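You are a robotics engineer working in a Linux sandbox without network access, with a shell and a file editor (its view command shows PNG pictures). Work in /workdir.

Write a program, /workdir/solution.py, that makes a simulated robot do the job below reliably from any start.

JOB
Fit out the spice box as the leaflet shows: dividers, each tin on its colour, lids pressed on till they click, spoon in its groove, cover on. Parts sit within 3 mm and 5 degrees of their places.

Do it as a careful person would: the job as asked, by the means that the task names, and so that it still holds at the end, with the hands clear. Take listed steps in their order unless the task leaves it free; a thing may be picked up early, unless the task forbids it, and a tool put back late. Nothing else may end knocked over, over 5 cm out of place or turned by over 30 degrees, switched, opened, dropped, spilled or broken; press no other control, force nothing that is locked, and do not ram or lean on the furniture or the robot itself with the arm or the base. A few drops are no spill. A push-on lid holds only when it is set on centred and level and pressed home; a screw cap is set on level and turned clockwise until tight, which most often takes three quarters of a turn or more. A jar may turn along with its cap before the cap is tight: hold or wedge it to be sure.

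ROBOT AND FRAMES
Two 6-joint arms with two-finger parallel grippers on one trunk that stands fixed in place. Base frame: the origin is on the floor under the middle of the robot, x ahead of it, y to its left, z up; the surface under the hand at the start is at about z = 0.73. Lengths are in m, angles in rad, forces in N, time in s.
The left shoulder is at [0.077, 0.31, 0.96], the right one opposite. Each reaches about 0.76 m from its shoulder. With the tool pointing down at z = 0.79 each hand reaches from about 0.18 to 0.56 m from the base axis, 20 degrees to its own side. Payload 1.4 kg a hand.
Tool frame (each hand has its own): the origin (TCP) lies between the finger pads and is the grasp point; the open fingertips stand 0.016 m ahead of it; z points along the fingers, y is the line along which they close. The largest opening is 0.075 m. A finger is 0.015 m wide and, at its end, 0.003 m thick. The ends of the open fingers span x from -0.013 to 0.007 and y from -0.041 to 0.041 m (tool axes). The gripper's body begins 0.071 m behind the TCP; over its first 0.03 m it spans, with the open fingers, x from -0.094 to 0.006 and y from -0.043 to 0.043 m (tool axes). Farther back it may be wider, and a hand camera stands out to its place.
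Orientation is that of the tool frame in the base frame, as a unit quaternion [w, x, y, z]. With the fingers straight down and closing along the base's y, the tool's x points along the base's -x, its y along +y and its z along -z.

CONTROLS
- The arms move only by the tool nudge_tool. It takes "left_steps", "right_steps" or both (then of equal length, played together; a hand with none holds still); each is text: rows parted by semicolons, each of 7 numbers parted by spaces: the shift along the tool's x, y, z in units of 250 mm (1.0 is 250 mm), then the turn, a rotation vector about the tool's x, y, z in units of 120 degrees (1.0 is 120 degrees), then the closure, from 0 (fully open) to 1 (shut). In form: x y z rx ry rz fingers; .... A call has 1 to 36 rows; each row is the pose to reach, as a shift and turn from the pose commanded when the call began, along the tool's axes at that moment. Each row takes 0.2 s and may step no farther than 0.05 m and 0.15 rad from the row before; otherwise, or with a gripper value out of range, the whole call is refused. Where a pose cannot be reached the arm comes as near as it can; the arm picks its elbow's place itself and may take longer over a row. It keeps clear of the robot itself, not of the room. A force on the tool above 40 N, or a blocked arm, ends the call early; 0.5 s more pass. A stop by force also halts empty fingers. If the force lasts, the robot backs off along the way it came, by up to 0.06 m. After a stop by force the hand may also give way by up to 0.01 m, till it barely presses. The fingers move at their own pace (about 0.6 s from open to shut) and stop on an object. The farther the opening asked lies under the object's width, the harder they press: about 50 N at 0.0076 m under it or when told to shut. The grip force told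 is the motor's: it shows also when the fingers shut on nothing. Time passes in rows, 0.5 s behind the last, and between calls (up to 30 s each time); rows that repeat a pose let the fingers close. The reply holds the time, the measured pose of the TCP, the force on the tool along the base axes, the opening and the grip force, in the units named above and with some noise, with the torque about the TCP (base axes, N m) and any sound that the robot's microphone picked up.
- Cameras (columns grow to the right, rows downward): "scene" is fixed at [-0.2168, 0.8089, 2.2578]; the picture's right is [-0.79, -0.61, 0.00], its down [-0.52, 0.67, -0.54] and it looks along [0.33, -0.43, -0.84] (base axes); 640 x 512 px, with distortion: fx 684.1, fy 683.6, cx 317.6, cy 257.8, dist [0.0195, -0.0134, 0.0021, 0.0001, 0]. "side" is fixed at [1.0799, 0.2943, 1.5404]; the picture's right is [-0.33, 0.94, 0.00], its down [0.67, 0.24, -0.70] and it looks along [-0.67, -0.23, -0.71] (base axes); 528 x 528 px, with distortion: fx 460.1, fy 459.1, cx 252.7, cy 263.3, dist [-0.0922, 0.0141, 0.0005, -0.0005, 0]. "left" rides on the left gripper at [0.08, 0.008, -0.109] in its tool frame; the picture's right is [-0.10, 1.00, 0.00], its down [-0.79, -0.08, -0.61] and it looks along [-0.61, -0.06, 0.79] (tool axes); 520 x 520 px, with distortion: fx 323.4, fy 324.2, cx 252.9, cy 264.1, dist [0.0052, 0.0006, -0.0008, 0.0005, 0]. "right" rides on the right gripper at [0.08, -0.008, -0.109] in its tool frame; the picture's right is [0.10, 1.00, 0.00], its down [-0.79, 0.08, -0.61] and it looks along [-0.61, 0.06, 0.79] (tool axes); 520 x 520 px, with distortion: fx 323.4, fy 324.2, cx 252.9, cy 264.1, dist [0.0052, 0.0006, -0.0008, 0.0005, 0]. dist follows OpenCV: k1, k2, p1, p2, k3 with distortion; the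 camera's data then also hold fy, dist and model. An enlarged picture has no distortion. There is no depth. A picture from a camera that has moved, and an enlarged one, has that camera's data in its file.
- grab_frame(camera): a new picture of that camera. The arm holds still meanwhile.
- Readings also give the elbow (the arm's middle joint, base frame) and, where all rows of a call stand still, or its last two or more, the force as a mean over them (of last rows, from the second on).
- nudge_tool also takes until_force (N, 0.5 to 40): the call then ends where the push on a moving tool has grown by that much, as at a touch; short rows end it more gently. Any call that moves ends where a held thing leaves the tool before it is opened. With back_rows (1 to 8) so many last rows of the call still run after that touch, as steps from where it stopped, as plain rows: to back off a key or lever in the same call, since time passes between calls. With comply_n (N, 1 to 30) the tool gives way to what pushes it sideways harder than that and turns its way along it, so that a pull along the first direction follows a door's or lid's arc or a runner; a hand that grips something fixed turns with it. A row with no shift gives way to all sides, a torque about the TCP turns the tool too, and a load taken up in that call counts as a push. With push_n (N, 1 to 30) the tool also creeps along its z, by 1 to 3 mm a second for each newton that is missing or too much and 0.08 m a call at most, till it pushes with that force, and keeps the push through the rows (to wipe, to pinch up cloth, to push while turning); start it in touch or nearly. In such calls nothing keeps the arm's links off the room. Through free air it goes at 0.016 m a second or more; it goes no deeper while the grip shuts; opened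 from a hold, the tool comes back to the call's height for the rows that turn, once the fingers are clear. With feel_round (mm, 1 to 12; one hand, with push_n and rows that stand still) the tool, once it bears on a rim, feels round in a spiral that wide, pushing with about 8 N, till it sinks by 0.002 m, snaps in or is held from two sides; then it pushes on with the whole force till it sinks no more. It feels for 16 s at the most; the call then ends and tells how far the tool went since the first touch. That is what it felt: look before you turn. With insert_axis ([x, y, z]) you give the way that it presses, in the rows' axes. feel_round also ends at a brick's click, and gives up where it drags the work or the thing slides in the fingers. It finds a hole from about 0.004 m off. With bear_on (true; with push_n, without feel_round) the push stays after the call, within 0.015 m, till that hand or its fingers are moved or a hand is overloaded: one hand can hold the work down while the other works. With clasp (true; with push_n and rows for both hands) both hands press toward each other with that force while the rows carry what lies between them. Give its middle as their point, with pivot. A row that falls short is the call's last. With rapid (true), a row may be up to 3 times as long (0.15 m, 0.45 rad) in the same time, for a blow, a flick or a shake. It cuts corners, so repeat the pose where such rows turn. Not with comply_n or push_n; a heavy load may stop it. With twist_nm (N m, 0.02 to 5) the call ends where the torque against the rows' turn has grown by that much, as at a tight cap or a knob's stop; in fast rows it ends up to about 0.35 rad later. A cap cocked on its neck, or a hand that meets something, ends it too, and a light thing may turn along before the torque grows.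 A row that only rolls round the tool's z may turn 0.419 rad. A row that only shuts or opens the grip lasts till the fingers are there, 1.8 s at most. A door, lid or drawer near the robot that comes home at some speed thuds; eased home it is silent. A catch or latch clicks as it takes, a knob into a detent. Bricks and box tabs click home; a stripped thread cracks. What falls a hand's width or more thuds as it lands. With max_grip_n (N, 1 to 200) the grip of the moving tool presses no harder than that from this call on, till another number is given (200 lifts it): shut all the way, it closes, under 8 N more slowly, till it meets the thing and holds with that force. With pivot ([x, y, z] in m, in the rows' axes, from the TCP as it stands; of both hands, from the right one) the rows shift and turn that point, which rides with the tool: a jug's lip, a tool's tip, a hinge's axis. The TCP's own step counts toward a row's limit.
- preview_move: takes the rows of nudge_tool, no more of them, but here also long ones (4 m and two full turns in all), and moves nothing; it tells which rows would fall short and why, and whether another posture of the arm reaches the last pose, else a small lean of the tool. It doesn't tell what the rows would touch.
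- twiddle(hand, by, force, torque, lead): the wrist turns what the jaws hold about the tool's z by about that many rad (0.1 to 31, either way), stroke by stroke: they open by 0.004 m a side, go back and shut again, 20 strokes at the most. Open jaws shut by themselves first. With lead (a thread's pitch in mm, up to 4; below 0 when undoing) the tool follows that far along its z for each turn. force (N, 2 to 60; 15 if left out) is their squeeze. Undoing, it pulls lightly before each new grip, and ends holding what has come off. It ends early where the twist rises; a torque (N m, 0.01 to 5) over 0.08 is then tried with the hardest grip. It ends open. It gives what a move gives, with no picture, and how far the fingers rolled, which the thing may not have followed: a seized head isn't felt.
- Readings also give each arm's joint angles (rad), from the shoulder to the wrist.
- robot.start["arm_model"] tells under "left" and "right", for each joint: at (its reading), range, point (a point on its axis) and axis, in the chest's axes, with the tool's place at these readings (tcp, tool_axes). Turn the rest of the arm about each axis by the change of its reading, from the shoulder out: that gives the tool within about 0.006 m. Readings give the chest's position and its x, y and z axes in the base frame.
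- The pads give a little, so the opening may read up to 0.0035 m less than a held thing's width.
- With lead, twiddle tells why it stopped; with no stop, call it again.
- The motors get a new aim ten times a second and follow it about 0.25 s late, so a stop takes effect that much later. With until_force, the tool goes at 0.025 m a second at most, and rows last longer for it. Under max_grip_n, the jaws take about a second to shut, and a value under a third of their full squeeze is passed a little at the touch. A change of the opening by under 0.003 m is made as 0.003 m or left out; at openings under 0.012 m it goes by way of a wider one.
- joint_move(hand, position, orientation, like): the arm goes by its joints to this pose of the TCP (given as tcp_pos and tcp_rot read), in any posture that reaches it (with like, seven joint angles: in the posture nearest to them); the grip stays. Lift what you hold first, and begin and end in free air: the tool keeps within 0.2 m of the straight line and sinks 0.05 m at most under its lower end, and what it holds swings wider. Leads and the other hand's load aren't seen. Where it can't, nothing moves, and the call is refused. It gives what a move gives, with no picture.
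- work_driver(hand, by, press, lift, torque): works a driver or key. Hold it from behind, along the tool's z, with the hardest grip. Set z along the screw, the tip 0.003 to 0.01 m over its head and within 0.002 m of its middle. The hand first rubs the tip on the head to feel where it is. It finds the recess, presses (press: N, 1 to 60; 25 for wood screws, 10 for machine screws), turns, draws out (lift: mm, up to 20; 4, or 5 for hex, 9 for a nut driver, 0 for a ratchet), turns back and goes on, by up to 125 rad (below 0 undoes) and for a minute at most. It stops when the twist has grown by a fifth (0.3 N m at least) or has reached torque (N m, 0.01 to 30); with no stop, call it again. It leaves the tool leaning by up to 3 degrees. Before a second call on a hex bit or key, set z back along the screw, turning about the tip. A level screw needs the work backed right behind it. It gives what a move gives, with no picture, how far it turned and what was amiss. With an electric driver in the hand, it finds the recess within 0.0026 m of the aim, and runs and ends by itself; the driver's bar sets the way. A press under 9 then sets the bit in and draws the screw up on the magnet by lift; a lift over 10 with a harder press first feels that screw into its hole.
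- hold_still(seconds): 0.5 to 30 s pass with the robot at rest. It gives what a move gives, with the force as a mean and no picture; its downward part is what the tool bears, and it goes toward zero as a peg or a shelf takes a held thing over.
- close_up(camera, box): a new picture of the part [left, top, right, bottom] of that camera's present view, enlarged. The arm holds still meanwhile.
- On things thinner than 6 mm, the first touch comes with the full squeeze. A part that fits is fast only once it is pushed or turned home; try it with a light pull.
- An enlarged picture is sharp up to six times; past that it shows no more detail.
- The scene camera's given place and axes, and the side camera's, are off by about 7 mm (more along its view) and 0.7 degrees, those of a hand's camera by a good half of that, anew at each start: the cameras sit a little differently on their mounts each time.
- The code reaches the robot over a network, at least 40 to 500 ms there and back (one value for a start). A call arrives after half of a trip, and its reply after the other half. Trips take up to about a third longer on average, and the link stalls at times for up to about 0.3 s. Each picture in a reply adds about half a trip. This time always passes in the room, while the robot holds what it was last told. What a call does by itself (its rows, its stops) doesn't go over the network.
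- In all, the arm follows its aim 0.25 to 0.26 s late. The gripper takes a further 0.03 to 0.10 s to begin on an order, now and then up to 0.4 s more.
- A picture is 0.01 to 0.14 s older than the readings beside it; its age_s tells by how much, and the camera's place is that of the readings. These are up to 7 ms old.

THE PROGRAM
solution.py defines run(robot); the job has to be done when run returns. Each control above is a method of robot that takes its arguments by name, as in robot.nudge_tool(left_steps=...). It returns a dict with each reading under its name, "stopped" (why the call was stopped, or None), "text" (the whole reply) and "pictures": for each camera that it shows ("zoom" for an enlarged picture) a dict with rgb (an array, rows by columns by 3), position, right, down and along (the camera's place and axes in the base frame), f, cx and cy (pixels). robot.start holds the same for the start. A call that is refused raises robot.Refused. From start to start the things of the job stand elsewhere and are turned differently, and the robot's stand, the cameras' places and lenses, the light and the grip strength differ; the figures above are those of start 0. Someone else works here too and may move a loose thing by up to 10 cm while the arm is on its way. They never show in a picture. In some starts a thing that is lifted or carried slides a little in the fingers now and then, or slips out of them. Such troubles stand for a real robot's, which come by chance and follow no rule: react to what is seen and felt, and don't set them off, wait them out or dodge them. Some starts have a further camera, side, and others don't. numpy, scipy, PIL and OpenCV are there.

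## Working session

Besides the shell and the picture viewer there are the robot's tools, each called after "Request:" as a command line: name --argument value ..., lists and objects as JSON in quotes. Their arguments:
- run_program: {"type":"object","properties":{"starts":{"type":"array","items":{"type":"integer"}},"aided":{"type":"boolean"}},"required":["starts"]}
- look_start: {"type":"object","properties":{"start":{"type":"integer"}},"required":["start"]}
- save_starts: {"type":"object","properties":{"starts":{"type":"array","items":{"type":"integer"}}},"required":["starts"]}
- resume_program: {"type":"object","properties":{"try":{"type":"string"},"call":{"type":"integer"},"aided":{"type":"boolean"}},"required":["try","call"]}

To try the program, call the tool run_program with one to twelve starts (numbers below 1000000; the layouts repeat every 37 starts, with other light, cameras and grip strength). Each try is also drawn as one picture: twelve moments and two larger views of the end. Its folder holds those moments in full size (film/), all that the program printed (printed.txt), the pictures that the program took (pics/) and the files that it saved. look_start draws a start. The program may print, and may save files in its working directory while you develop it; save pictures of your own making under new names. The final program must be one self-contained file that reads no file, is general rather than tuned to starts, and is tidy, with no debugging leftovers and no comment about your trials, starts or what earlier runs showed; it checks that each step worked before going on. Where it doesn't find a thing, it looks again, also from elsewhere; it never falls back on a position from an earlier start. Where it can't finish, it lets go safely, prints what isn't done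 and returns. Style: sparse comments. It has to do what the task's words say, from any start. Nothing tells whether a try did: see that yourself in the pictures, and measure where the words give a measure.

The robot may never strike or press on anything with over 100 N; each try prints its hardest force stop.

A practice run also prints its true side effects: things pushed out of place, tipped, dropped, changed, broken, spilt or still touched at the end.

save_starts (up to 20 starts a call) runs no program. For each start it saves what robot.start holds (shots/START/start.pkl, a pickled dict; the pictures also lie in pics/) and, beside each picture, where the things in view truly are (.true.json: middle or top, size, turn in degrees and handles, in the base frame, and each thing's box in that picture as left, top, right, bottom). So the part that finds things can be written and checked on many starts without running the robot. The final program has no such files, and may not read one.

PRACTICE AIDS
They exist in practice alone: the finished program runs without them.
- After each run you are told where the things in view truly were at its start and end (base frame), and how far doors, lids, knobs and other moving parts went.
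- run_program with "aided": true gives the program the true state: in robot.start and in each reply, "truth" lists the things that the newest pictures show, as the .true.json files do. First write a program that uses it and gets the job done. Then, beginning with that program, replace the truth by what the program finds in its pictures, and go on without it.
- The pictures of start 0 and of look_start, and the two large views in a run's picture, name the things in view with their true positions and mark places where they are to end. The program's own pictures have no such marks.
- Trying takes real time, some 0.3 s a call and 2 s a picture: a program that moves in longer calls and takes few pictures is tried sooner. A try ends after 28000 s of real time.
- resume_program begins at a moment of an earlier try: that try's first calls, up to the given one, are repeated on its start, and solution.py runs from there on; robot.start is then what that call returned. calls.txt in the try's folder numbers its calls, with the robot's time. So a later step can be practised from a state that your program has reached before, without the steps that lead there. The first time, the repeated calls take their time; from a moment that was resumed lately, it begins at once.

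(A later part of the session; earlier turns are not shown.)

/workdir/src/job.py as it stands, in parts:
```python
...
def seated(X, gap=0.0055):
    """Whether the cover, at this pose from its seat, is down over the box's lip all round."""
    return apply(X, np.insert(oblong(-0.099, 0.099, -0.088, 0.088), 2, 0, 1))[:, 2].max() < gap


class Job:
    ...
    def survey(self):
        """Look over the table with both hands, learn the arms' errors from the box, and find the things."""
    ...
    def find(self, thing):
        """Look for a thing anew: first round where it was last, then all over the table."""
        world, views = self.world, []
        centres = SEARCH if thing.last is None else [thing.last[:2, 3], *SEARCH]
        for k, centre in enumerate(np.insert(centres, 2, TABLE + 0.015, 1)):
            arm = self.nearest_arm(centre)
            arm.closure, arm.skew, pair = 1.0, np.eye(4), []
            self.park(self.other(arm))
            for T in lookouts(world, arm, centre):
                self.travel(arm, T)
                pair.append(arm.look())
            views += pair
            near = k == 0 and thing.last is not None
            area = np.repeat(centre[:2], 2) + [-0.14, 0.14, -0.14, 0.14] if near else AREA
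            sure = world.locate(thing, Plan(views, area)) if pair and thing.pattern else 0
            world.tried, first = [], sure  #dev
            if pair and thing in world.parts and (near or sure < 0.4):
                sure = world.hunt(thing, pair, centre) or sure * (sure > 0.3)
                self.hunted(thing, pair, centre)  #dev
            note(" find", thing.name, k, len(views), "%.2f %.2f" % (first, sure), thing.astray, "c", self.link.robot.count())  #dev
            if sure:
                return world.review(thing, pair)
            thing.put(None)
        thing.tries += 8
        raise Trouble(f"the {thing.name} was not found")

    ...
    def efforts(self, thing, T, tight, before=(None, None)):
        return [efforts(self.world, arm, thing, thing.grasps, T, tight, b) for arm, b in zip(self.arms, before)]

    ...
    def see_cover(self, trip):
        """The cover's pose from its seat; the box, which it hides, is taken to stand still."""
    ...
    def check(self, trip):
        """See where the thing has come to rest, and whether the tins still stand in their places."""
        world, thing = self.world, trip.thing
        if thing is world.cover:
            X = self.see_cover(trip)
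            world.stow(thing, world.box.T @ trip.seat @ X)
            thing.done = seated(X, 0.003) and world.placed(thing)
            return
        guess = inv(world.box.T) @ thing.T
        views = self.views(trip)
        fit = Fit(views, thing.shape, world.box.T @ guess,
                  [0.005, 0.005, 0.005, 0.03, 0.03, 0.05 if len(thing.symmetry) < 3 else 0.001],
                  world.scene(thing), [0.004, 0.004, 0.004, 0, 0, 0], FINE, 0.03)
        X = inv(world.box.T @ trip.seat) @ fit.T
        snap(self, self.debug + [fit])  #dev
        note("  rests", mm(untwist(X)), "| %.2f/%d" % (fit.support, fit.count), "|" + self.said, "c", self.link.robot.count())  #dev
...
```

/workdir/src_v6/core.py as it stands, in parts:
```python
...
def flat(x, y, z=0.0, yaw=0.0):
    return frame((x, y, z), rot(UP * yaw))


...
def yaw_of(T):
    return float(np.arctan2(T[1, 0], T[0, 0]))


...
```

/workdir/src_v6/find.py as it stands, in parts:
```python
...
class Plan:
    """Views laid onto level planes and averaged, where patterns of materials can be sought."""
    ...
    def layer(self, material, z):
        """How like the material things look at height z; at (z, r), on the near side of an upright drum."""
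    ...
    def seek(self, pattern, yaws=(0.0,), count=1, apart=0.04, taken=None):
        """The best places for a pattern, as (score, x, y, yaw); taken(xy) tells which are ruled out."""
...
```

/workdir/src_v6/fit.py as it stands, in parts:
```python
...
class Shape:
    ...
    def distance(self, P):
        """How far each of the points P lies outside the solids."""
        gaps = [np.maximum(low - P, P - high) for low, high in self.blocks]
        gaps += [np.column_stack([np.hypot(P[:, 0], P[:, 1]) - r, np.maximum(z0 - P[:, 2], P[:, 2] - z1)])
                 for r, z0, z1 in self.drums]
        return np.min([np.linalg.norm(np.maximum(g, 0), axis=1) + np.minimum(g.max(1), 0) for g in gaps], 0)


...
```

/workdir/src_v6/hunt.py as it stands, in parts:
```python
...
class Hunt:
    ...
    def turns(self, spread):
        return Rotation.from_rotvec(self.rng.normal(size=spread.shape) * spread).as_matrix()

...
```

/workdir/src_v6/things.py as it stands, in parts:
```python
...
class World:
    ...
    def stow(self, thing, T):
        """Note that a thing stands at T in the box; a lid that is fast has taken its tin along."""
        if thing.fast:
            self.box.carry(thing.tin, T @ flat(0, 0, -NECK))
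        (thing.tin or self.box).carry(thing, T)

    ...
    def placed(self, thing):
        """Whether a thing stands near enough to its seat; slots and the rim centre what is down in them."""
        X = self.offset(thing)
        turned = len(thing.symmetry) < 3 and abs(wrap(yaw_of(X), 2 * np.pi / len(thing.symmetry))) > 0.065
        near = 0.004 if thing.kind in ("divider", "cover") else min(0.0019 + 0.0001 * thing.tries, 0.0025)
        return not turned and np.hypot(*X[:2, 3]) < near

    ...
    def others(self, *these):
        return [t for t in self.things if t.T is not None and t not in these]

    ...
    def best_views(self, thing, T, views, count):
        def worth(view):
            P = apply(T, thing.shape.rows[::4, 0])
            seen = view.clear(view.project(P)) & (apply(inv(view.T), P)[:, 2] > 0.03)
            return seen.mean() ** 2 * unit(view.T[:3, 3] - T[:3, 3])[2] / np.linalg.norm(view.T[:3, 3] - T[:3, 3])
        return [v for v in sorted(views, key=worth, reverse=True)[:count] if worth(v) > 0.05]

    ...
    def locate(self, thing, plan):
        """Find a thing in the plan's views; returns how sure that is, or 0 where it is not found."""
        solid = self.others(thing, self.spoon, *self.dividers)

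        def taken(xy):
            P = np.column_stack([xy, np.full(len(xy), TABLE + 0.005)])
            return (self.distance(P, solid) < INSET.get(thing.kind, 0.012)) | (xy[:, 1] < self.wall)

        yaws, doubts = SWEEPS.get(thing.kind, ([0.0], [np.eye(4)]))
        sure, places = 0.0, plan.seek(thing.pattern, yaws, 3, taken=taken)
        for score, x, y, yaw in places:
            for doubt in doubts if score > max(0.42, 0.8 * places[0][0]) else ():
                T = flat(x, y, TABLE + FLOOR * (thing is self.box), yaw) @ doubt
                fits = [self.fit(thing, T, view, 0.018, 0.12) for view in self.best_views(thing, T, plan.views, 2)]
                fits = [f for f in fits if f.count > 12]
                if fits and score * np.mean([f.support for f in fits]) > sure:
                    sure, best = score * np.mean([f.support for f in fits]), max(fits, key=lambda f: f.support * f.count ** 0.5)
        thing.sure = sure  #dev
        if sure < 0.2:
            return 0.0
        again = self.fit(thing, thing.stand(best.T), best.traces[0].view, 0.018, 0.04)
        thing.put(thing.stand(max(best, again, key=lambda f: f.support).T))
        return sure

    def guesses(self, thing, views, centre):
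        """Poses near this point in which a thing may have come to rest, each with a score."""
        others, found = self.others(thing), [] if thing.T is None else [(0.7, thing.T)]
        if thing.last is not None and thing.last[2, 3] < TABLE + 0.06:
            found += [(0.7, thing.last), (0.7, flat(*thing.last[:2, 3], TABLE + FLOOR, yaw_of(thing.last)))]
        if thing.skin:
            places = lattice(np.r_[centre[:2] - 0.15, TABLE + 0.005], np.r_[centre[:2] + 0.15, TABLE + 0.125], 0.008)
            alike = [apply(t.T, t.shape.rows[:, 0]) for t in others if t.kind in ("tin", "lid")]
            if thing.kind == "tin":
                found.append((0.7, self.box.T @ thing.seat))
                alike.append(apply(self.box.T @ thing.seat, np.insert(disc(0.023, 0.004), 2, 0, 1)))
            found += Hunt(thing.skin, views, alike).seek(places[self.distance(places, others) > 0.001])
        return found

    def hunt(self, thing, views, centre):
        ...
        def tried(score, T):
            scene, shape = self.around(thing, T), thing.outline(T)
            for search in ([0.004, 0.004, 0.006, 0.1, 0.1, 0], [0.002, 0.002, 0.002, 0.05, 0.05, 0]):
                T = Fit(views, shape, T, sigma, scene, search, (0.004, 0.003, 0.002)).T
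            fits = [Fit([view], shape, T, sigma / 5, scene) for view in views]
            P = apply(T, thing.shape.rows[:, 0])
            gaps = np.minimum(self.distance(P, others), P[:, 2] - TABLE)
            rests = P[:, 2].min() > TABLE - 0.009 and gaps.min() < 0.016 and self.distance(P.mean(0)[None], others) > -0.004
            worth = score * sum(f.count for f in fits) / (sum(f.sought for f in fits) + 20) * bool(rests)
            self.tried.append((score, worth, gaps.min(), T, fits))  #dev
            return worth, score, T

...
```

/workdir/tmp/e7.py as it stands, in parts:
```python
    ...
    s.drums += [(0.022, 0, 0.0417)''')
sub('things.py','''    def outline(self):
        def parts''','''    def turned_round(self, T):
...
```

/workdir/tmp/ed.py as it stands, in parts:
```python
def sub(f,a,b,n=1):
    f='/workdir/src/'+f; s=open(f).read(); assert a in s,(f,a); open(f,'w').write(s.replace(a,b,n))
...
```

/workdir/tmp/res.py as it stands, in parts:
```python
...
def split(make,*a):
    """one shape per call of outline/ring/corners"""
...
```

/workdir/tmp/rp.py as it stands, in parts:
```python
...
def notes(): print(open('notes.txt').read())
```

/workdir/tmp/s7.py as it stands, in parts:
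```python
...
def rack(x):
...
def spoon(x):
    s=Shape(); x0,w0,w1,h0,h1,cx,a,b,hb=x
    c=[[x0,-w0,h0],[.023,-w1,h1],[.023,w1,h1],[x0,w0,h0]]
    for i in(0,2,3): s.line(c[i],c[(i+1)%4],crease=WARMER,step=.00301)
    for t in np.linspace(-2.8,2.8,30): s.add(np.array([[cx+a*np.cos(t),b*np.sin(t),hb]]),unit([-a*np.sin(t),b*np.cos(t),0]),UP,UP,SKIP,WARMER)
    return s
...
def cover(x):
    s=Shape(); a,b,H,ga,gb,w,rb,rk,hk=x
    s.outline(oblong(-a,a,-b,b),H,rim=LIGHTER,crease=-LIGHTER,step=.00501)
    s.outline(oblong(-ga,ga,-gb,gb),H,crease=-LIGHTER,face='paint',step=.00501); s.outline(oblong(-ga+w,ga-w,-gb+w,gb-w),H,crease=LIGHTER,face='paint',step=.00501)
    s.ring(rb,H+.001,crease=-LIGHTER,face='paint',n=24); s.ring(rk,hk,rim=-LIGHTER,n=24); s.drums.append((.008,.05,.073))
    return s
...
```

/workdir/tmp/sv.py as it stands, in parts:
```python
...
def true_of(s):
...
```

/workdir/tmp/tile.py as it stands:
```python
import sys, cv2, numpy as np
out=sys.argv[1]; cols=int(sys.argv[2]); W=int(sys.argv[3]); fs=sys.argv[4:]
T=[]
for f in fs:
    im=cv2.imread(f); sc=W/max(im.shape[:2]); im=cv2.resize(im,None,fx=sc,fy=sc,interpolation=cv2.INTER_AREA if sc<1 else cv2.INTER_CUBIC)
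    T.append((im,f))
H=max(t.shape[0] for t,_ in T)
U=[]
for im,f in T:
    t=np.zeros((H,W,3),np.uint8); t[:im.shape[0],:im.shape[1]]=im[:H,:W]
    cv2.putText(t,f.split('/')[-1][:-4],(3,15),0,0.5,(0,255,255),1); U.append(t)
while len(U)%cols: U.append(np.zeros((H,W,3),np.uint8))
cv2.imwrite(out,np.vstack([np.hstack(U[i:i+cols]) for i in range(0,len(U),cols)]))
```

View /workdir/tmp/o.png

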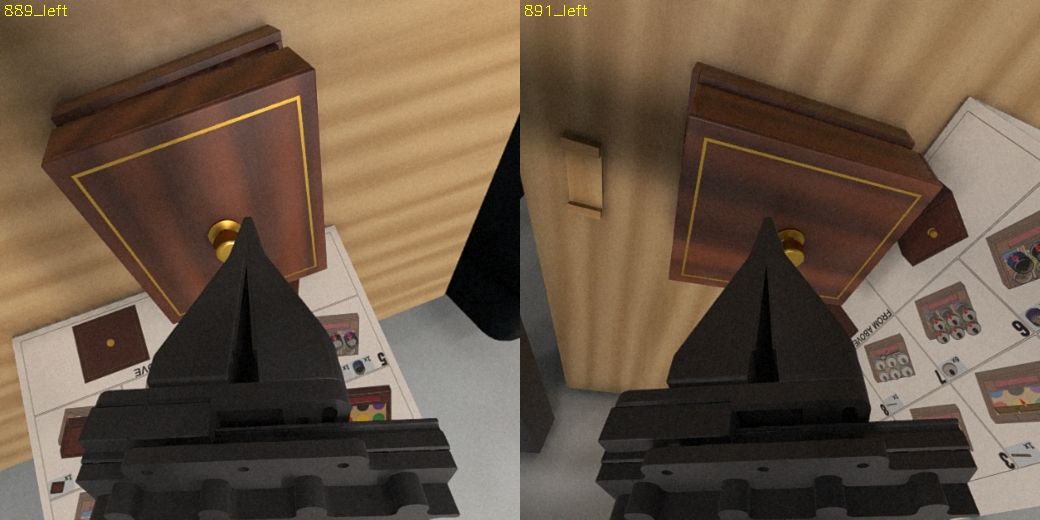

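```bash
cd /workdir && cat > tmp/e3.py <<'EOF'
import sys; sys.path.insert(0,'/workdir/tmp')
from ed import *
sub('job.py','''            X = self.see_cover(trip)
            world.stow(thing, world.box.T @ trip.seat @ X)
            thing.done = seated(X, 0.003) and world.placed(thing)
''','''            X = self.see_cover(trip)
            thing.done = seated(X, 0.003) and np.hypot(*X[:2, 3]) < 0.012
            world.stow(thing, world.box.T @ trip.seat @ (np.eye(4) if thing.done else X))
''')
sub('things.py','''"""Whether a thing stands near enough to its seat; slots and the rim centre what is down in them."""''','''"""Whether a thing stands near enough to its seat; the slots centre a divider that is down in them."""''')
sub('things.py','''near = 0.004 if thing.kind in ("divider", "cover") else''','''near = 0.004 if thing.kind == "divider" else''')
sub('job.py','''np.insert(centres, 2, TABLE + 0.015, 1)''','''np.insert(centres, 2, TABLE + (0.06 if thing is world.cover else 0.015), 1)''')
sub('things.py','''        if thing.skin:
            places''','''        if thing is self.cover:
            found.append((0.7, self.box.T @ thing.seat @ flat(0, 0, 0.008)))
        if thing.skin:
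            places''')
sub('things.py','''            for search in ([0.004, 0.004, 0.006, 0.1, 0.1, 0], [0.002, 0.002, 0.002, 0.05, 0.05, 0]):
''','''            wide = [[0.02, 0.02, 0, 0, 0, 0.1]] * (thing is self.cover)
            for search in (*wide, [0.004, 0.004, 0.006, 0.1, 0.1, 0], [0.002, 0.002, 0.002, 0.05, 0.05, 0]):
''')
EOF
./py tmp/e3.py; time ./py tmp/h3.py '04[3-8]*' cover 2>&1 | tail -24
```

```text
048_start66 1349 cover 0.41 (0.13) [-13.5  -3.7   1.2] tilt 0/0 axis -122 yaw -94.0
048_start66 1353 cover 0.62 (0.08) [-1.5 -5.  -0.2] tilt 0/0 axis 164 yaw -94.0
048_start66 1358 cover 0.49 (0.20) [-3.2 -3.7 -1.4] tilt 0/0 axis 51 yaw -94.0
048_start66 1362 cover 0.52 (0.11) [-3.8 -8.3 -1.2] tilt 1/0 axis 115 yaw -94.0
048_start66 1366 cover none 0.07 dist 0.48
048_start66 1370 cover 0.49 (0.05) [ -3.7 -16.8   1.9] tilt 1/0 axis 103 yaw -94.0
048_start68 832 cover 0.58 (0.00) [ 5.5 -1.8  1.4] tilt 3/4 axis -38 yaw 2.0
048_start68 836 cover 0.50 (0.13) [6.  0.4 1.7] tilt 4/4 axis -48 yaw 2.0
048_start68 840 cover 0.47 (0.09) [ 4.9 -0.3 -0.3] tilt 4/4 axis -65 yaw 2.0
048_start68 844 cover 0.58 (0.18) [ 5.1 -0.8  1.1] tilt 4/4 axis -44 yaw 2.0
048_start68 848 cover 0.59 (0.21) [ 4.7 -1.9 -0.2] tilt 4/4 axis -46 yaw 2.0
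048_start68 853 cover 0.41 (0.13) [-2.2 -9.9  8. ] tilt 4/4 axis -17 yaw 2.0
048_start68 857 cover 0.45 (0.07) [  0.9 -13.4   6.9] tilt 3/4 axis -34 yaw 2.0
048_start68 861 cover none 0.35 dist 0.51
048_start68 865 cover none 0.28 dist 0.52
048_start68 871 cover 0.58 (0.00) [ 5.5 -1.9  1.2] tilt 3/4 axis -39 yaw 2.0
048_start68 875 cover 0.50 (0.15) [5.8 0.6 2.1] tilt 4/4 axis -47 yaw 2.0
048_start68 879 cover 0.47 (0.10) [ 5.3 -0.4  0. ] tilt 4/4 axis -58 yaw 2.0
048_start68 883 cover 0.57 (0.19) [ 5.1 -1.1  0.9] tilt 3/4 axis -44 yaw 2.0
048_start68 887 cover 0.59 (0.18) [ 4.7 -1.9 -0.2] tilt 4/4 axis -50 yaw 2.0
048_start68 892 cover none 0.39 dist 0.31
048_start68 896 cover 0.43 (0.11) [  1.2 -13.8   6.9] tilt 3/4 axis -33 yaw 2.0
048_start68 900 cover none 0.31 dist 0.51
048_start68 904 cover none 0.30 dist 0.52
real	3m17.330s
user	3m13.419s
sys	0m3.504s
```

```bash
cd /workdir && ls runs/048_start59 | grep -v "^d[0-9]" ; for s in 59 61 63 66 67 70 72 73 68; do echo "== $s"; grep -E "inside|TROUBLE|SHORT|find|rake|draw" runs/048_start$s/notes.txt | grep -v "cover" | cut -c1-130 | head -24; done
```

```text
calls.txt
film
film.png
hunt.pkl
log.pkl
notes.txt
pics
printed.txt
rec.pkl
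solution.py
== 59
TROUBLE the long divider is out of reach c 41
 find rack 0 2 0.33 0.33 False c 45
TROUBLE the rack is not where it was c 47
 find rack 0 2 0.00 0.00 False c 53
 find rack 1 4 0.66 0.66 False c 57
TROUBLE the red tin is not where it was c 157
 find red tin 0 2 0.56 0.52 False c 162
SHORT t: 662.6
TROUBLE the right hand has lost its hold c 287
 find black tin 0 2 0.49 0.45 False c 293
== 61
TROUBLE the long divider is out of reach c 41
 find rack 0 2 0.21 0.21 False c 45
TROUBLE the long divider is out of reach c 45
 find rack 0 2 0.00 0.00 False c 49
 find rack 1 4 0.63 0.63 False c 53
yellow tin left inside cost 0.66 lean 20 bend 1.03 1.03 t 397.4 call 204
== 63
yellow tin left inside cost 0.17 lean 5 bend 1.08 1.08 t 399.2 call 195
SHORT t: 584.1
TROUBLE the right hand has lost its hold c 290
 find black tin 0 2 0.29 0.34 True c 296
TROUBLE the black tin is not where it was c 303
 find black tin 0 2 0.33 0.50 False c 308
SHORT t: 1262.0
== 66
TROUBLE the red tin is not where it was c 141
 find red tin 0 2 0.75 0.63 False c 146
yellow tin left inside cost 0.26 lean 10 bend 1.05 1.05 t 435.6 call 241
lid of the blue tin left inside cost 0.26 lean 5 bend 1.12 1.12 t 996.3 call 567
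green tin left inside cost 0.22 lean 10 bend 1.14 1.14 t 1030.3 call 590
lid of the green tin left inside cost 0.37 lean 10 bend 1.10 1.10 t 1368.3 call 800
== 67
blue tin left inside cost 0.34 lean 15 bend 1.15 1.15 t 516.5 call 254
lid of the purple tin left inside cost 0.23 lean 5 bend 1.16 1.16 t 849.5 call 410
lid of the yellow tin left inside cost 0.74 lean 20 bend 1.08 1.08 t 1366.4 call 672
== 70
TROUBLE the red tin is not where it was c 140
 find red tin 0 2 0.51 0.41 False c 145
SHORT t: 567.3
TROUBLE the left hand has lost its hold c 298
 find black tin 0 2 0.60 0.43 False c 304
blue tin left inside cost 0.06 lean 5 bend 1.55 1.55 t 670.3 call 354
== 72
TROUBLE the red tin is not where it was c 140
 find red tin 0 2 0.60 0.51 False c 146
== 73
 draw box left cost -1.80 r 0.488 [-48.4  12.7  -0. ]
 find box 0 2 0.72 0.72 False c 58
lid of the black tin left inside cost 0.46 lean 10 bend 1.01 1.01 t 859.1 call 449
== 68
SHORT t: 652.1
TROUBLE the right hand has lost its hold c 317
 find purple tin 0 2 0.68 0.51 False c 323
SHORT t: 1656.1
TROUBLE the left hand has lost its hold c 824
```

```bash
cd /workdir && for s in 59 61 63 66 67 70 72 73 68; do head -1 runs/048_start$s/notes.txt | cut -c1-200; done; head -12 runs/048_start59/notes.txt | cut -c1-150; cat > tmp/sv2.py <<'EOF'
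from tmp.ck import *
for s in sys.argv[1:]:
    J=at(s,'S'); W=J.world
    print(s,'rack',W.rack.T[:2,3]*1e3,np.degrees(yaw_of(W.rack.T)),'long',W.dividers[0].T[:2,3]*1e3,'cover',W.cover.T[:2,3]*1e3, 'spoon',W.spoon.T[:2,3]*1e3 if W.spoon.T is not None else None)
    t=W.dividers[0]
    for a in J.arms:
        e=efforts(W,a,t,t.grasps,t.T,False); p=efforts(W,a,t,t.grasps,W.box.T@t.seat,True)
        print('  ',a.name,min(c for c,_ in e),min(c for c,_ in p),min(c+d for (c,_),(d,_) in zip(e,p)))
EOF
./py tmp/sv2.py 048_start59 048_start61
```

```text
survey ['rac28', 'red57', 'yel42', 'gre50', 'blu52', 'bla64', 'pur57', 'lid94', 'lid94', 'lid93', 'lid92', 'lid86', 'lid77', 'spo69', 'cov51']
survey ['rac21', 'red61', 'yel48', 'gre46', 'blu67', 'bla58', 'pur53', 'lid96', 'lid95', 'lid94', 'lid90', 'lid89', 'lid87', 'spo76', 'cov67']
survey ['rac49', 'red66', 'yel52', 'gre65', 'blu64', 'bla58', 'pur63', 'lid94', 'lid92', 'lid92', 'lid91', 'lid88', 'lid86', 'spo83', 'cov61']
survey ['rac60', 'red68', 'yel54', 'gre69', 'blu47', 'bla70', 'pur66', 'lid98', 'lid93', 'lid91', 'lid90', 'lid85', 'lid83', 'spo81', 'cov60']
survey ['rac59', 'red56', 'yel43', 'gre63', 'blu58', 'bla62', 'pur53', 'lid90', 'lid89', 'lid89', 'lid89', 'lid86', 'lid81', 'spo83', 'cov50']
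survey ['rac57', 'red52', 'yel55', 'gre65', 'blu57', 'bla55', 'pur53', 'lid95', 'lid95', 'lid91', 'lid91', 'lid87', 'lid85', 'spo85', 'cov60']
survey ['rac61', 'red63', 'yel54', 'gre61', 'blu64', 'bla64', 'pur70', 'lid94', 'lid92', 'lid88', 'lid86', 'lid85', 'lid83', 'spo84', 'cov60']
survey ['rac66', 'red65', 'yel60', 'gre66', 'blu66', 'bla74', 'pur59', 'lid93', 'lid86', 'lid86', 'lid86', 'lid85', 'lid76', 'spo88', 'cov66']
survey ['rac48', 'red70', 'yel71', 'gre67', 'blu59', 'bla59', 'pur54', 'lid95', 'lid95', 'lid94', 'lid92', 'lid91', 'lid82', 'spo65', 'cov63']
survey ['rac28', 'red57', 'yel42', 'gre50', 'blu52', 'bla64', 'pur57', 'lid94', 'lid94', 'lid93', 'lid92', 'lid86', 'lid77', 'spo69', 'cov51']
TROUBLE the long divider is out of reach c 41
 find rack 0 2 0.33 0.33 False c 45
long divider left final cost 4.50 lean 25 bend 0.53 1.56 t 110.3 call 45
 rack 0.35/63 -9.0 -19.6 -0.2 0.0 -0.0 0.8
TROUBLE the rack is not where it was c 47
  sync left False [0.1 3.8 5.1 3.2 0.9 0.6]
 find rack 0 2 0.00 0.00 False c 53
 find rack 1 4 0.66 0.66 False c 57
long divider left final cost 0.30 lean 0 bend 2.13 1.32 t 148.1 call 57
 rack 0.81/605 -0.3 1.8 1.2 -0.1 0.1 -0.1
 seen 0.86/208 -0.5 0.1 -0.2 -0.0 -0.0 -0.1 z 7.6 c 59
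048_start59 rack [543.6 516.2] -92.01284257913181 long [577.6 515. ] cover [472.5 465.5] spoon [261.8 238.1]
   left inf 0.2163700692332493 inf
   right inf 0.4618957642978637 inf
048_start61 rack [543.5 399.2] -80.57517268464575 long [577.  404.7] cover [482.1 313.4] spoon [276.  178.1]
   left inf 0.20837206222792964 inf
   right inf 0.4047153131037359 inf
```

```bash
cd /workdir && cat tmp/sv.py; echo -----; cat tmp/rp.py; echo ----; head -20 tmp/h1.py
```

```text
"""survey views of a recorded run"""
from tmp.rp import *
from tmp.plan37 import truth, NAMES
RUNS=[os.path.basename(os.path.dirname(f)) for f in sorted(glob.glob("/workdir/runs/0[3-9]*/log.pkl")) if int(os.path.basename(os.path.dirname(f))[:3])>=36 and pickle.load(open(f,"rb"))[0][2]["t"]==0]
def survey(run):
    d=f'/workdir/runs/{run}'; P=Player(d)
    for i,l in enumerate(P.L):
        if 'left_tcp_pos' in l[2] and os.path.exists(f'/workdir/ck/{key(l[2])}.pkl'):
            J,n,nm=pickle.load(open(f'/workdir/ck/{key(l[2])}.pkl','rb'))
            if nm=='S': break
    else: return None,None
    views=[]; last=P.L[0][2]
    for k,l in enumerate(P.L[:n+1]):
        if 'left_tcp_pos' in l[2]: last=l[2]
        if l[0]=='grab_frame':
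            a=J.arms[l[1]['camera']=='right']; v=View(loadpic(P.pic[k])); v.arm,v.opening=a,last[a.name+'_opening']; a.place(v); views.append(v)
    for a in J.arms: a.lens=a.lens or 1
    return J,views
def true_of(s):
    out={}; ds=[]
    for t in truth(s):
        n,c,y=t['name'],t['centre'],np.radians(t['yaw'])
        if n=='spice box': out['box']=flat(*c[:2],TABLE+FLOOR,y)@flat(0,.01825)
        elif n=='long divider': L=flat(*c[:2],TABLE,y)
        elif n=='short divider': ds.append(c)
        elif 'spoon' in n: out['spoon']=flat(*c[:2],c[2]-.003,y); out['tilt']=t['tilt']
        elif 'cover' in n: out['cover']=flat(*c[:2],TABLE,y)
    if apply(inv(L),ds[0])[1]>0: L=L@flat(0,0,0,np.pi)
    out['rack']=L@flat(0,-.034); return out
if __name__=='__main__':
    for run in RUNS:
        J,views=survey(run)
        if J is None: print(run,'no ck'); continue
        t=true_of(int(run.split('start')[1])); W=J.world
        off=W.box.T[:3,3]-t['box'][:3,3]
        print(run,len(views),'box',off[:2]*1e3,'rack',mm(untwist(inv(t['rack'])@frame(-off)@W.rack.T)),'| spoon',t['tilt'],'z%.0f'%(t['spoon'][2,3]*1e3-730),mm(untwist(inv(t['spoon'])@frame(-off)@W.spoon.T)) if W.spoon.T is not None else None)
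-----
"""replay a recorded run offline from a checkpoint: J=replay('036_start21','s0',stop) ; then call J.work() inside `with until():`"""
import sys; sys.path.insert(0,'/workdir')
from devkit import *; from job import *; import devkit, json, contextlib
class Stop(BaseException): pass
def loadpic(f):
    p=json.load(open(f[:-4]+'.json')); p['rgb']=cv2.imread(f)[:,:,::-1].copy(); return p
class Player:
    Refused=type('Refused',(Exception,),{})
    def __init__(s,d):
        s.L=pickle.load(open(d+'/log.pkl','rb')); s.d=d
        s.base=int([l for l in open(d+'/calls.txt') if l[0].isdigit()][-1].split()[0])-(len(s.L)-1)
        fs=sorted((f for f in glob.glob(d+'/pics/*.png') if '/000_' not in f),key=lambda f:int(os.path.basename(f).split('_')[0]))
        idx=[i for i,l in enumerate(s.L) if l[0] in('grab_frame','close_up')]; fs=fs[len(fs)-len(idx):]
        s.pic=dict(zip(idx,fs)); s.i=0; s.stop=1e9; s.start=s.L[0][2]; s.log=[('start',)]
    def count(s): return s.i+s.base
    def __getattr__(s,name):
        def f(**k):
            if s.count()>=s.stop or s.i+1>=len(s.L): raise Stop
            if s.L[s.i+1][0]=='hold_still' and name!='hold_still': s.i+=1
            s.i+=1; n,kk,r,_=s.L[s.i]
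            if n!=name: print('diverged at',s.count(),n,name); raise Stop
            r=dict(r)
            if s.i in s.pic: r['pictures']={'zoom' if n=='close_up' else k['camera']:loadpic(s.pic[s.i])}
            return r
        return f
def replay(run,name=None,stop=1e9,start=None):
    """name: checkpoint name, or None for the run's beginning; start: use the latest checkpoint before this call"""
    d=glob.glob(f'/workdir/runs/{run}*')[0]; P=Player(d); P.stop=stop
    os.makedirs('/workdir/tmp/rp',exist_ok=True); os.chdir('/workdir/tmp/rp'); [os.remove(f) for f in glob.glob('*')]
    Job.after=lambda *a:None
    if name is None and start is None:
        J=Job(P); return J
    found=[]
    for i,l in enumerate(P.L):
        if 'left_tcp_pos' in l[2] and os.path.exists(f'/workdir/ck/{key(l[2])}.pkl'):
            J,n,nm=pickle.load(open(f'/workdir/ck/{key(l[2])}.pkl','rb'))
            if nm==name or name is None and n<=start: found.append((J,n))
    J,n=found[-1]; P.i=n-P.base; J.link.robot=P
    for a in J.arms:
        if a.lens is None: a.lens=1
    devkit.refresh(J); return J
@contextlib.contextmanager
def until():
    try: yield
    except Stop: pass
def notes(): print(open('notes.txt').read())
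----
from tmp.rp import *; from tmp.ck import at
import sys
NAMES=dict(red='cinnamon',yellow='ginger',green='cardamom',blue='fennel',black='pepper',purple='cloves')
def views_at(J,run,c,n=2):
    P=Player(glob.glob(f'/workdir/runs/{run}*')[0]); out=[]
    for i in sorted(P.pic):
        if i+P.base<=c and P.L[i][0]=='grab_frame': out.append(i)
    V=[]
    for i in out[-n:]:
        v=View(loadpic(P.pic[i])); a=J.arms[P.L[i][1]['camera']=='right']; a.skew=np.eye(4); v.arm=a; v.opening=0; a.place(v); V.append(v)
    return V,P.L[out[-1]][2].get('truth')
if __name__=='__main__':
  os.chdir('/workdir/tmp')
  for run,ck,name,c in [a.split(',') for a in sys.argv[1:]]:
    J=at(run,ck); W=J.world; th=[t for t in W.parts if t.name.startswith(name)][0]; V,tr=views_at(J,run,int(c)); W.take(th); th.last=None
    tt=[t for t in tr if NAMES.get(name,name) in t['name']][0]; print(run,tt['centre'],tt['yaw'],tt['tilt']); W.tried=[]; t0=time.time()
    print(W.hunt(th,V,np.array(tt['centre'])+[.03,-.02,0]),th.astray,'%.1fs'%(time.time()-t0))
    for score, worth, gap, T, fits in W.tried: print("   guess %.2f %.2f gap %.0f" % (score, worth, gap * 1e3), apply(T,[0,0,.021 if th.kind=='tin' else .003]) * 1e3, "tilt %.0f yaw %.0f" % (np.degrees(np.arccos(T[2, 2])),np.degrees(yaw_of(T))), *["%.2f/%d" % (f.support, f.count) for f in fits])
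```

```bash
cd /workdir && cat > tmp/sv3.py <<'EOF'
from tmp.sv import *
for run in sys.argv[1:]:
    J,views=survey(run); W=J.world; t=true_of(int(run.split('start')[1])%37)
    plan=Plan(views)
    for x in W.things:
        if x not in (W.box,W.leaflet,W.cover): x.T=None
    solid=W.others()
    def taken(xy):
        P = np.column_stack([xy, np.full(len(xy), TABLE + 0.005)])
        return (W.distance(P, solid) < .02) | (xy[:, 1] < W.wall)
    print(run,'true',t['rack'][:2,3]*1e3,np.degrees(yaw_of(t['rack'])),[(round(s,2),int(x*1e3),int(y*1e3),int(np.degrees(a))) for s,x,y,a in plan.seek(RACK_PATTERN,turns(24,np.pi),6,taken=taken)],flush=True)
    if len(sys.argv)<4:
        ims=[plan.layer('brown',.008),plan.layer('table',.028),plan.layer('table',.008)]
        cv2.imwrite(f'/workdir/tmp/o_{run}.png',cv2.resize(np.hstack([i[40:-40,150:-40] for i in ims])*255,None,fx=2.2,fy=2.2))
        best=W.best_views(W.rack,t['rack'],views,3); print([views.index(v) for v in best])
        cv2.imwrite(f'/workdir/tmp/v_{run}.png',np.hstack([v.img[:,:,::-1] for v in best]))
EOF
./py tmp/sv3.py 048_start59 048_start61 && ./py tmp/tile.py tmp/o.png 1 1300 tmp/o_048_start59.png tmp/v_048_start59.png
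```

```text
048_start59 true [279.  357.2] -87.0 [(0.63, 588, 520, 90), (0.61, 296, -331, 97), (0.59, 584, 480, 90), (0.55, 292, -291, 90), (0.54, 280, 356, 90), (0.53, 580, 440, 119)]
[3, 4, 16]
048_start61 true [276.  325.8] -88.0 [(0.62, 560, 444, 97), (0.61, 584, 372, 75), (0.59, 584, 412, 97), (0.59, 304, -359, 97), (0.57, 284, 320, 97), (0.54, 440, 428, 97)]
[3, 4, 15][ WARN:0@5.137] global loadsave.cpp:1063 imwrite_ Unsupported depth image for selected encoder is fallbacked to CV_8U.
```

View /workdir/tmp/o.png

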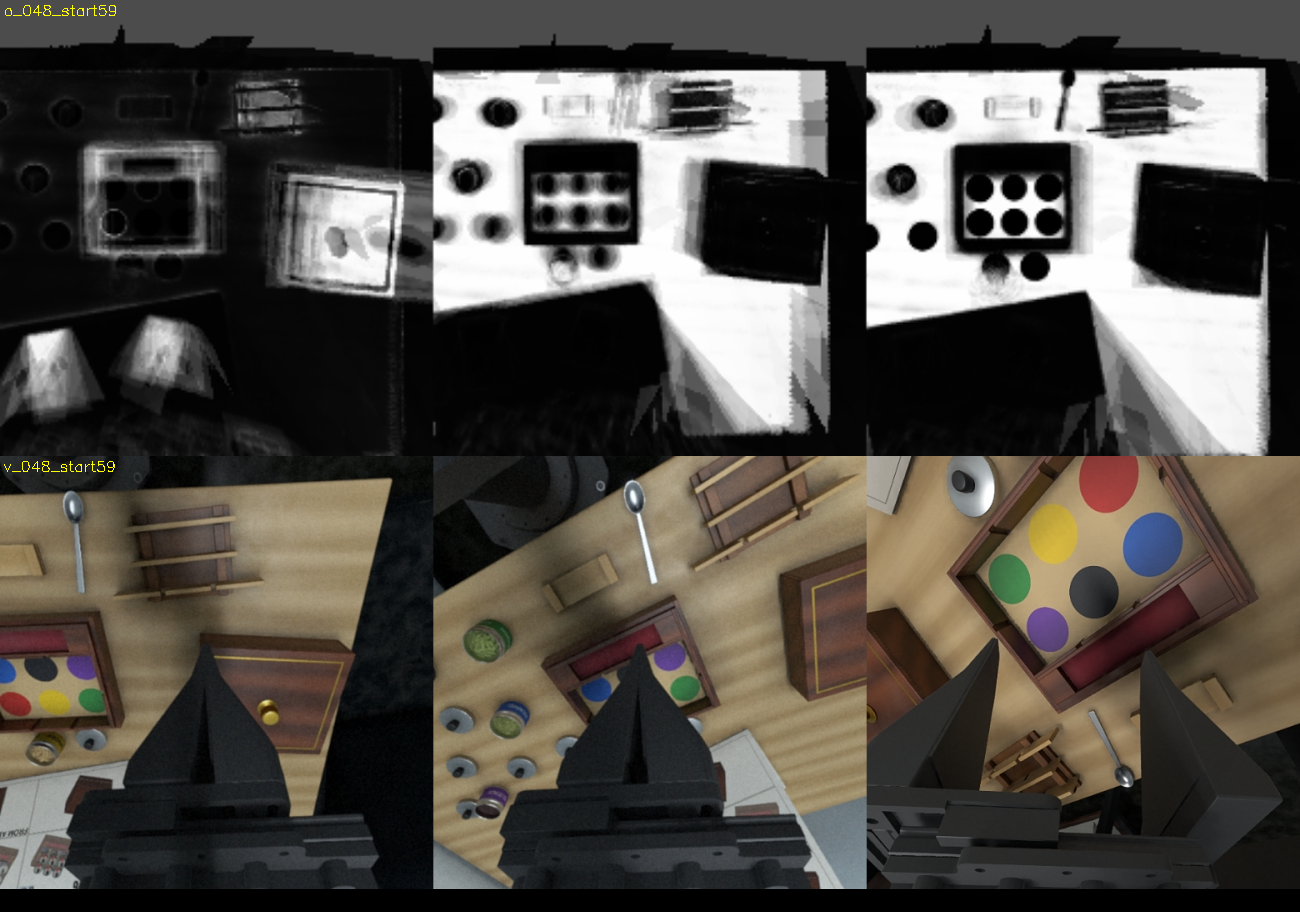

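```bash
cd /workdir && cat runs/04[3-8]_start*/notes.txt | grep ^survey | grep -o "rac[0-9]*" | sort | uniq -c | tr '\n' ' '; echo; for k in cov spo bla yel; do cat runs/04[3-8]_start*/notes.txt | grep ^survey | grep -o "$k[0-9]*" | sort | head -4 | tr '\n' ' '; done; grep -h "find rack" runs/04[1-8]_start*/notes.txt | head -20
cat > tmp/e4.py <<'EOF'
import sys; sys.path.insert(0,'/workdir/tmp')
from ed import *
sub('things.py','''plan.seek(thing.pattern, yaws, 3, taken=taken)
        for score, x, y, yaw in places:
            for doubt in doubts if score > max(0.42, 0.8 * places[0][0]) else ():
''','''plan.seek(thing.pattern, yaws, 9, taken=taken)
        for k, (score, x, y, yaw) in enumerate(places):
            if score < max(0.42, 0.75 * places[0][0]) or k > 2 and sure > 0.4:
                break
            for doubt in doubts:
''')
sub('things.py','''                fits = [f for f in fits if f.count > 12]
''','''                fits = [f for f in fits if f.count > 12 and self.distance(f.T[None, :3, 3] + 0.005 * UP, solid) > 0]
''')
EOF
./py tmp/e4.py
cat > tmp/sv4.py <<'EOF'
from tmp.sv import *
for run in sys.argv[1:]:
    J,views=survey(run); W=J.world; old={t:t.T for t in W.things}; t0=time.time()
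    plan=Plan(views)
    for x in W.things:
        if x not in (W.box,W.leaflet): x.T=None
    for thing in [W.cover, W.rack, *sorted(W.tins, key=lambda t: t.colour == "black"), *W.lids, W.spoon]: W.locate(thing, plan)
    print(run,'%.0fs'%(time.time()-t0),[f"{t.name[:3]}{t.sure * 100:.0f}" for t in W.things if hasattr(t, "sure")],[(t.name,None if t.T is None else t.T[:2,3]*1e3) for t in W.things if t.T is None or old[t] is None or min(np.linalg.norm(old[u][:2,3]-t.T[:2,3]) for u in W.things if u.kind==t.kind and old[u] is not None)>.004],flush=True)
EOF
./py tmp/sv4.py 048_start59 048_start61 048_start68 047_start60 047_start50 044_start48
```

```text
      1 rac14       1 rac21       1 rac25       1 rac28       2 rac48       1 rac49       1 rac50       1 rac51       3 rac52       1 rac54       5 rac55       4 rac56       5 rac57       3 rac58       1 rac59       4 rac60      10 rac61       2 rac62       2 rac64       3 rac65       1 rac66 
cov26 cov27 cov30 cov38 spo55 spo62 spo65 spo67 bla43 bla44 bla46 bla46 yel41 yel41 yel42 yel43  find rack 0 2 0.00 c 48
 find rack 1 4 0.57 c 52
 find rack 0 2 0.59 c 45
 find rack 0 2 0.41 0.41 False c 79
 find rack 0 2 0.00 0.00 False c 45
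 find rack 1 4 0.40 0.40 False c 49
 find rack 0 2 0.48 0.48 False c 109
 find rack 0 2 0.48 0.48 False c 116
 find rack 0 2 0.33 0.33 False c 45
 find rack 0 2 0.00 0.00 False c 53
 find rack 1 4 0.66 0.66 False c 57
 find rack 0 2 0.21 0.21 False c 45
 find rack 0 2 0.00 0.00 False c 49
 find rack 1 4 0.63 0.63 False c 53
048_start59 15s ['rac46', 'red57', 'yel42', 'gre50', 'blu52', 'bla64', 'pur57', 'lid94', 'lid94', 'lid93', 'lid92', 'lid86', 'lid77', 'spo69', 'cov51'] [('rack', array([276. , 362.5])), ('long divider', array([309.9, 364.9])), ('short divider', array([276. , 362.5])), ('short divider', array([242.1, 360.1]))]
048_start61 12s ['rac49', 'red61', 'yel48', 'gre46', 'blu67', 'bla58', 'pur53', 'lid96', 'lid95', 'lid94', 'lid90', 'lid89', 'lid87', 'spo76', 'cov67'] [('rack', array([280.8, 323.8])), ('long divider', array([314.8, 325.1])), ('short divider', array([280.8, 323.8])), ('short divider', array([246.8, 322.5]))]
048_start68 12s ['rac48', 'red70', 'yel71', 'gre67', 'blu59', 'bla59', 'pur54', 'lid95', 'lid95', 'lid94', 'lid92', 'lid91', 'lid82', 'spo65', 'cov63'] []
047_start60 13s ['rac58', 'red68', 'yel61', 'gre67', 'blu75', 'bla60', 'pur63', 'lid91', 'lid88', 'lid86', 'lid79', 'lid70', 'lid47', 'spo89', 'cov55'] []
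047_start50 12s ['rac57', 'red65', 'yel80', 'gre60', 'blu71', 'bla59', 'pur61', 'lid95', 'lid93', 'lid93', 'lid90', 'lid80', 'lid75', 'spo88', 'cov55'] []Traceback (most recent call last):
  File "/workdir/tmp/sv4.py", line 7, in <module>
    for thing in [W.cover, W.rack, *sorted(W.tins, key=lambda t: t.colour == "black"), *W.lids, W.spoon]: W.locate(thing, plan)
                                                                                                          ~~~~~~~~^^^^^^^^^^^^^
  File "/workdir/src/things.py", line 194, in locate
    fits = [self.fit(thing, T, view, 0.018, 0.12) for view in self.best_views(thing, T, plan.views, 2)]
            ~~~~~~~~^^^^^^^^^^^^^^^^^^^^^^^^^^^^^
  File "/workdir/src/things.py", line 172, in fit
    sigma = np.array(FALLEN if thing.astray else RESTING)
                               ^^^^^^^^^^^^
AttributeError: 'Thing' object has no attribute 'astray'
```

```bash
cd /workdir && grep -H ^survey runs/04[3-8]_start*/notes.txt | grep -E "rac(14|25)|cov(2|3)[0-9]" | cut -c1-220; sed -i 's/^    J,views=survey(run); W=J.world; old=/    J,views=survey(run); import devkit; devkit.refresh(J); W=J.world; old=/' tmp/sv4.py; ./py tmp/sv4.py $(grep -H ^survey runs/04[3-8]_start*/notes.txt | grep -E "rac(14|25)|cov(2|3)[0-9]" | cut -d/ -f2)
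```

```text
runs/044_start41/notes.txt:survey ['rac58', 'red68', 'yel62', 'gre64', 'blu73', 'bla60', 'pur56', 'lid94', 'lid93', 'lid88', 'lid88', 'lid83', 'lid83', 'spo78', 'cov30']
runs/044_start62/notes.txt:survey ['rac25', 'red59', 'yel53', 'gre61', 'blu65', 'bla50', 'pur59', 'lid95', 'lid93', 'lid92', 'lid92', 'lid87', 'lid83', 'spo78', 'cov60']
runs/044_start65/notes.txt:survey ['rac14', 'red54', 'yel50', 'gre56', 'blu61', 'bla46', 'pur52', 'lid93', 'lid93', 'lid93', 'lid93', 'lid89', 'lid79', 'spo84', 'cov65']
runs/045_start14/notes.txt:survey ['rac61', 'red67', 'yel66', 'gre62', 'blu71', 'bla67', 'pur69', 'lid97', 'lid94', 'lid93', 'lid89', 'lid87', 'lid82', 'spo87', 'cov26']
runs/046_start14/notes.txt:survey ['rac60', 'red67', 'yel64', 'gre62', 'blu70', 'bla67', 'pur68', 'lid97', 'lid94', 'lid93', 'lid91', 'lid88', 'lid83', 'spo89', 'cov27']
runs/047_start76/notes.txt:survey ['rac57', 'red63', 'yel49', 'gre60', 'blu64', 'bla74', 'pur77', 'lid95', 'lid94', 'lid92', 'lid90', 'lid84', 'lid81', 'spo88', 'cov38']
044_start41 13s ['rac58', 'red68', 'yel62', 'gre64', 'blu73', 'bla60', 'pur56', 'lid94', 'lid93', 'lid88', 'lid88', 'lid83', 'lid83', 'spo79', 'cov30'] []
044_start62 18s ['rac40', 'red59', 'yel52', 'gre61', 'blu65', 'bla49', 'pur58', 'lid95', 'lid93', 'lid92', 'lid92', 'lid87', 'lid83', 'spo75', 'cov60'] [('rack', array([248.5, 352.1])), ('long divider', array([281.4, 343.4])), ('short divider', array([248.5, 352.1])), ('short divider', array([215.7, 360.9])), ('spoon', array([210.6, 197.1]))]
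044_start65 13s ['rac47', 'red47', 'yel50', 'gre56', 'blu61', 'bla46', 'pur52', 'lid93', 'lid93', 'lid93', 'lid93', 'lid89', 'lid80', 'spo83', 'cov65'] [('rack', array([246.5, 417.4])), ('long divider', array([279.6, 409.4])), ('short divider', array([246.5, 417.4])), ('short divider', array([213.5, 425.4]))]
045_start14 13s ['rac61', 'red67', 'yel66', 'gre62', 'blu71', 'bla67', 'pur69', 'lid97', 'lid94', 'lid93', 'lid89', 'lid87', 'lid82', 'spo87', 'cov26'] []
046_start14 13s ['rac60', 'red67', 'yel64', 'gre62', 'blu70', 'bla67', 'pur68', 'lid97', 'lid94', 'lid93', 'lid91', 'lid88', 'lid83', 'spo89', 'cov27'] []
047_start76 12s ['rac57', 'red63', 'yel49', 'gre60', 'blu64', 'bla74', 'pur77', 'lid95', 'lid94', 'lid92', 'lid90', 'lid84', 'lid81', 'spo88', 'cov38'] []
```

```bash
cd /workdir && cat > tmp/sl2.py <<'EOF'
import sys,glob,re,numpy as np
for pat in sys.argv[1:]:
    n=[];fin=[]
    for f in sorted(glob.glob(f'/workdir/runs/{pat}*/notes.txt')):
        L=open(f).read().split('\n'); i=0
        for i,l in enumerate(L):
            if l.startswith('  push') and 'snap' in l:
                seq=[]; j=i+1
                while j<len(L) and L[j].startswith('  obs'): seq.append([float(v) for v in L[j].split()[1:4]]); j+=1
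                if j+1<len(L) and 'self/others' in L[j+1]:
                    r=np.hypot(*map(float,L[j+1].split()[1].split(':')[1].split(','))) if ':' in L[j+1] else np.nan
                    n.append(len(seq)); fin.append(r)
                    if len(sys.argv)==2: print(f.split('/')[3][4:],' '.join('%.1f/%.1f'%(np.hypot(*s[:2]),s[2]) for s in seq),'-> %.1f'%r)
    print(pat,'n',len(n),'obs mean',np.mean(n),np.bincount(n),'final mean %.2f'%np.nanmean(fin),'>2:',np.mean(np.array(fin)>2))
EOF
./py tmp/sl2.py 048 | cut -c1-100; ./py tmp/sl2.py 047 048
```

```text
start59 1.1/-0.5 -> 1.0
start59 1.4/0.5 0.9/-0.0 -> 0.8
start59 2.4/0.1 1.8/0.3 0.9/0.0 -> 1.1
start59 2.2/0.3 2.0/0.0 1.4/1.2 -> 1.5
start59 3.3/0.3 2.3/0.2 0.4/0.5 -> 0.5
start59 2.3/0.2 1.8/0.2 1.4/0.0 -> 1.5
start61 3.3/-0.4 1.6/1.3 2.6/2.4 1.6/-0.4 -> 1.7
start61 1.0/0.5 -> 0.9
start61 1.9/-0.5 1.5/0.3 -> 1.3
start61 1.2/-0.1 -> 1.3
start61 2.7/-0.2 1.7/0.2 0.9/1.1 -> 1.5
start61 1.8/-0.0 2.7/0.7 1.2/0.3 -> 0.9
start63 2.3/1.1 1.5/-0.1 -> 1.3
start63 3.8/1.4 1.6/0.7 1.3/0.0 -> 1.6
start63 2.3/1.7 2.1/1.1 1.4/2.8 0.9/0.4 -> 0.4
start63 1.4/0.2 0.9/0.3 -> 0.8
start63 1.3/-0.0 0.5/0.0 -> 0.5
start63 1.6/-0.2 0.4/-0.2 -> 0.3
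start66 2.1/0.2 2.2/-0.1 1.3/0.4 -> 1.9
start66 1.5/-0.4 1.3/-0.3 -> 1.2
start66 3.4/-0.1 0.4/-0.0 -> 0.4
start66 2.9/-0.5 1.9/-0.2 1.1/1.0 -> 1.4
start66 1.1/1.9 -> 1.3
start66 1.3/0.0 2.3/1.1 2.2/0.2 4.2/0.4 1.6/0.8 -> 1.7
start67 1.9/-0.5 1.6/1.4 1.7/-0.0 1.4/-0.2 -> 2.5
start67 1.4/-0.5 1.7/0.1 2.2/2.0 2.1/-0.4 2.2/1.7 2.5/-0.4 0.9/-0.4 -> 0.8
start67 1.9/-0.4 1.6/-0.2 0.8/0.3 -> 0.6
start67 1.6/-0.1 2.2/0.9 0.8/0.3 -> 0.2
start67 3.4/2.0 0.6/1.8 -> 1.4
start67 1.5/0.2 1.3/1.3 -> 2.8
start68 1.4/0.4 0.9/0.7 -> 0.9
start68 2.3/-0.1 0.8/-0.0 -> 1.5
start68 2.1/-0.4 1.7/-0.4 0.6/1.0 -> 0.6
start68 2.8/0.4 2.4/0.3 0.6/0.3 -> 0.4
start68 3.0/-0.6 2.0/-0.4 0.6/0.4 -> 0.5
start68 3.1/0.4 2.1/-0.0 0.8/0.2 -> 0.5
start70 0.4/-0.9 -> 0.7
start70 3.0/-0.1 0.9/-0.1 -> 0.9
start70 1.2/-0.2 -> 1.3
start70 1.5/0.1 0.6/0.2 -> 0.7
start70 0.9/0.1 -> 0.7
start70 3.3/0.2 1.4/0.2 -> 1.3
start72 2.1/-1.0 0.6/1.8 -> 1.2
start72 0.7/0.7 -> 0.8
start72 2.2/0.1 2.9/4.3 2.9/1.1 1.0/0.1 -> 1.1
start72 2.8/0.1 2.9/2.4 2.4/0.2 2.4/0.2 1.8/1.3 -> 1.0
start72 0.7/0.2 -> 1.2
start72 1.4/0.6 2.5/0.5 0.8/-0.5 -> 1.1
start73 1.6/-0.0 1.4/0.8 -> 0.9
start73 1.3/0.4 1.3/-0.1 -> 4.8
start73 2.0/0.1 2.0/-0.1 1.5/0.1 -> 1.8
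start73 1.8/0.3 1.3/0.0 -> 1.4
start73 4.1/-0.0 2.7/0.2 0.3/0.5 -> 0.5
start73 0.4/-0.8 -> 1.6
048 n 54 obs mean 2.5 [ 0 10 19 18  4  2  0  1] final mean 1.17 >2: 0.05555555555555555
047 n 53 obs mean 2.3962264150943398 [ 0 12 21 13  3  3  0  1] final mean 1.43 >2: 0.1509433962264151
048 n 54 obs mean 2.5 [ 0 10 19 18  4  2  0  1] final mean 1.17 >2: 0.05555555555555555
```

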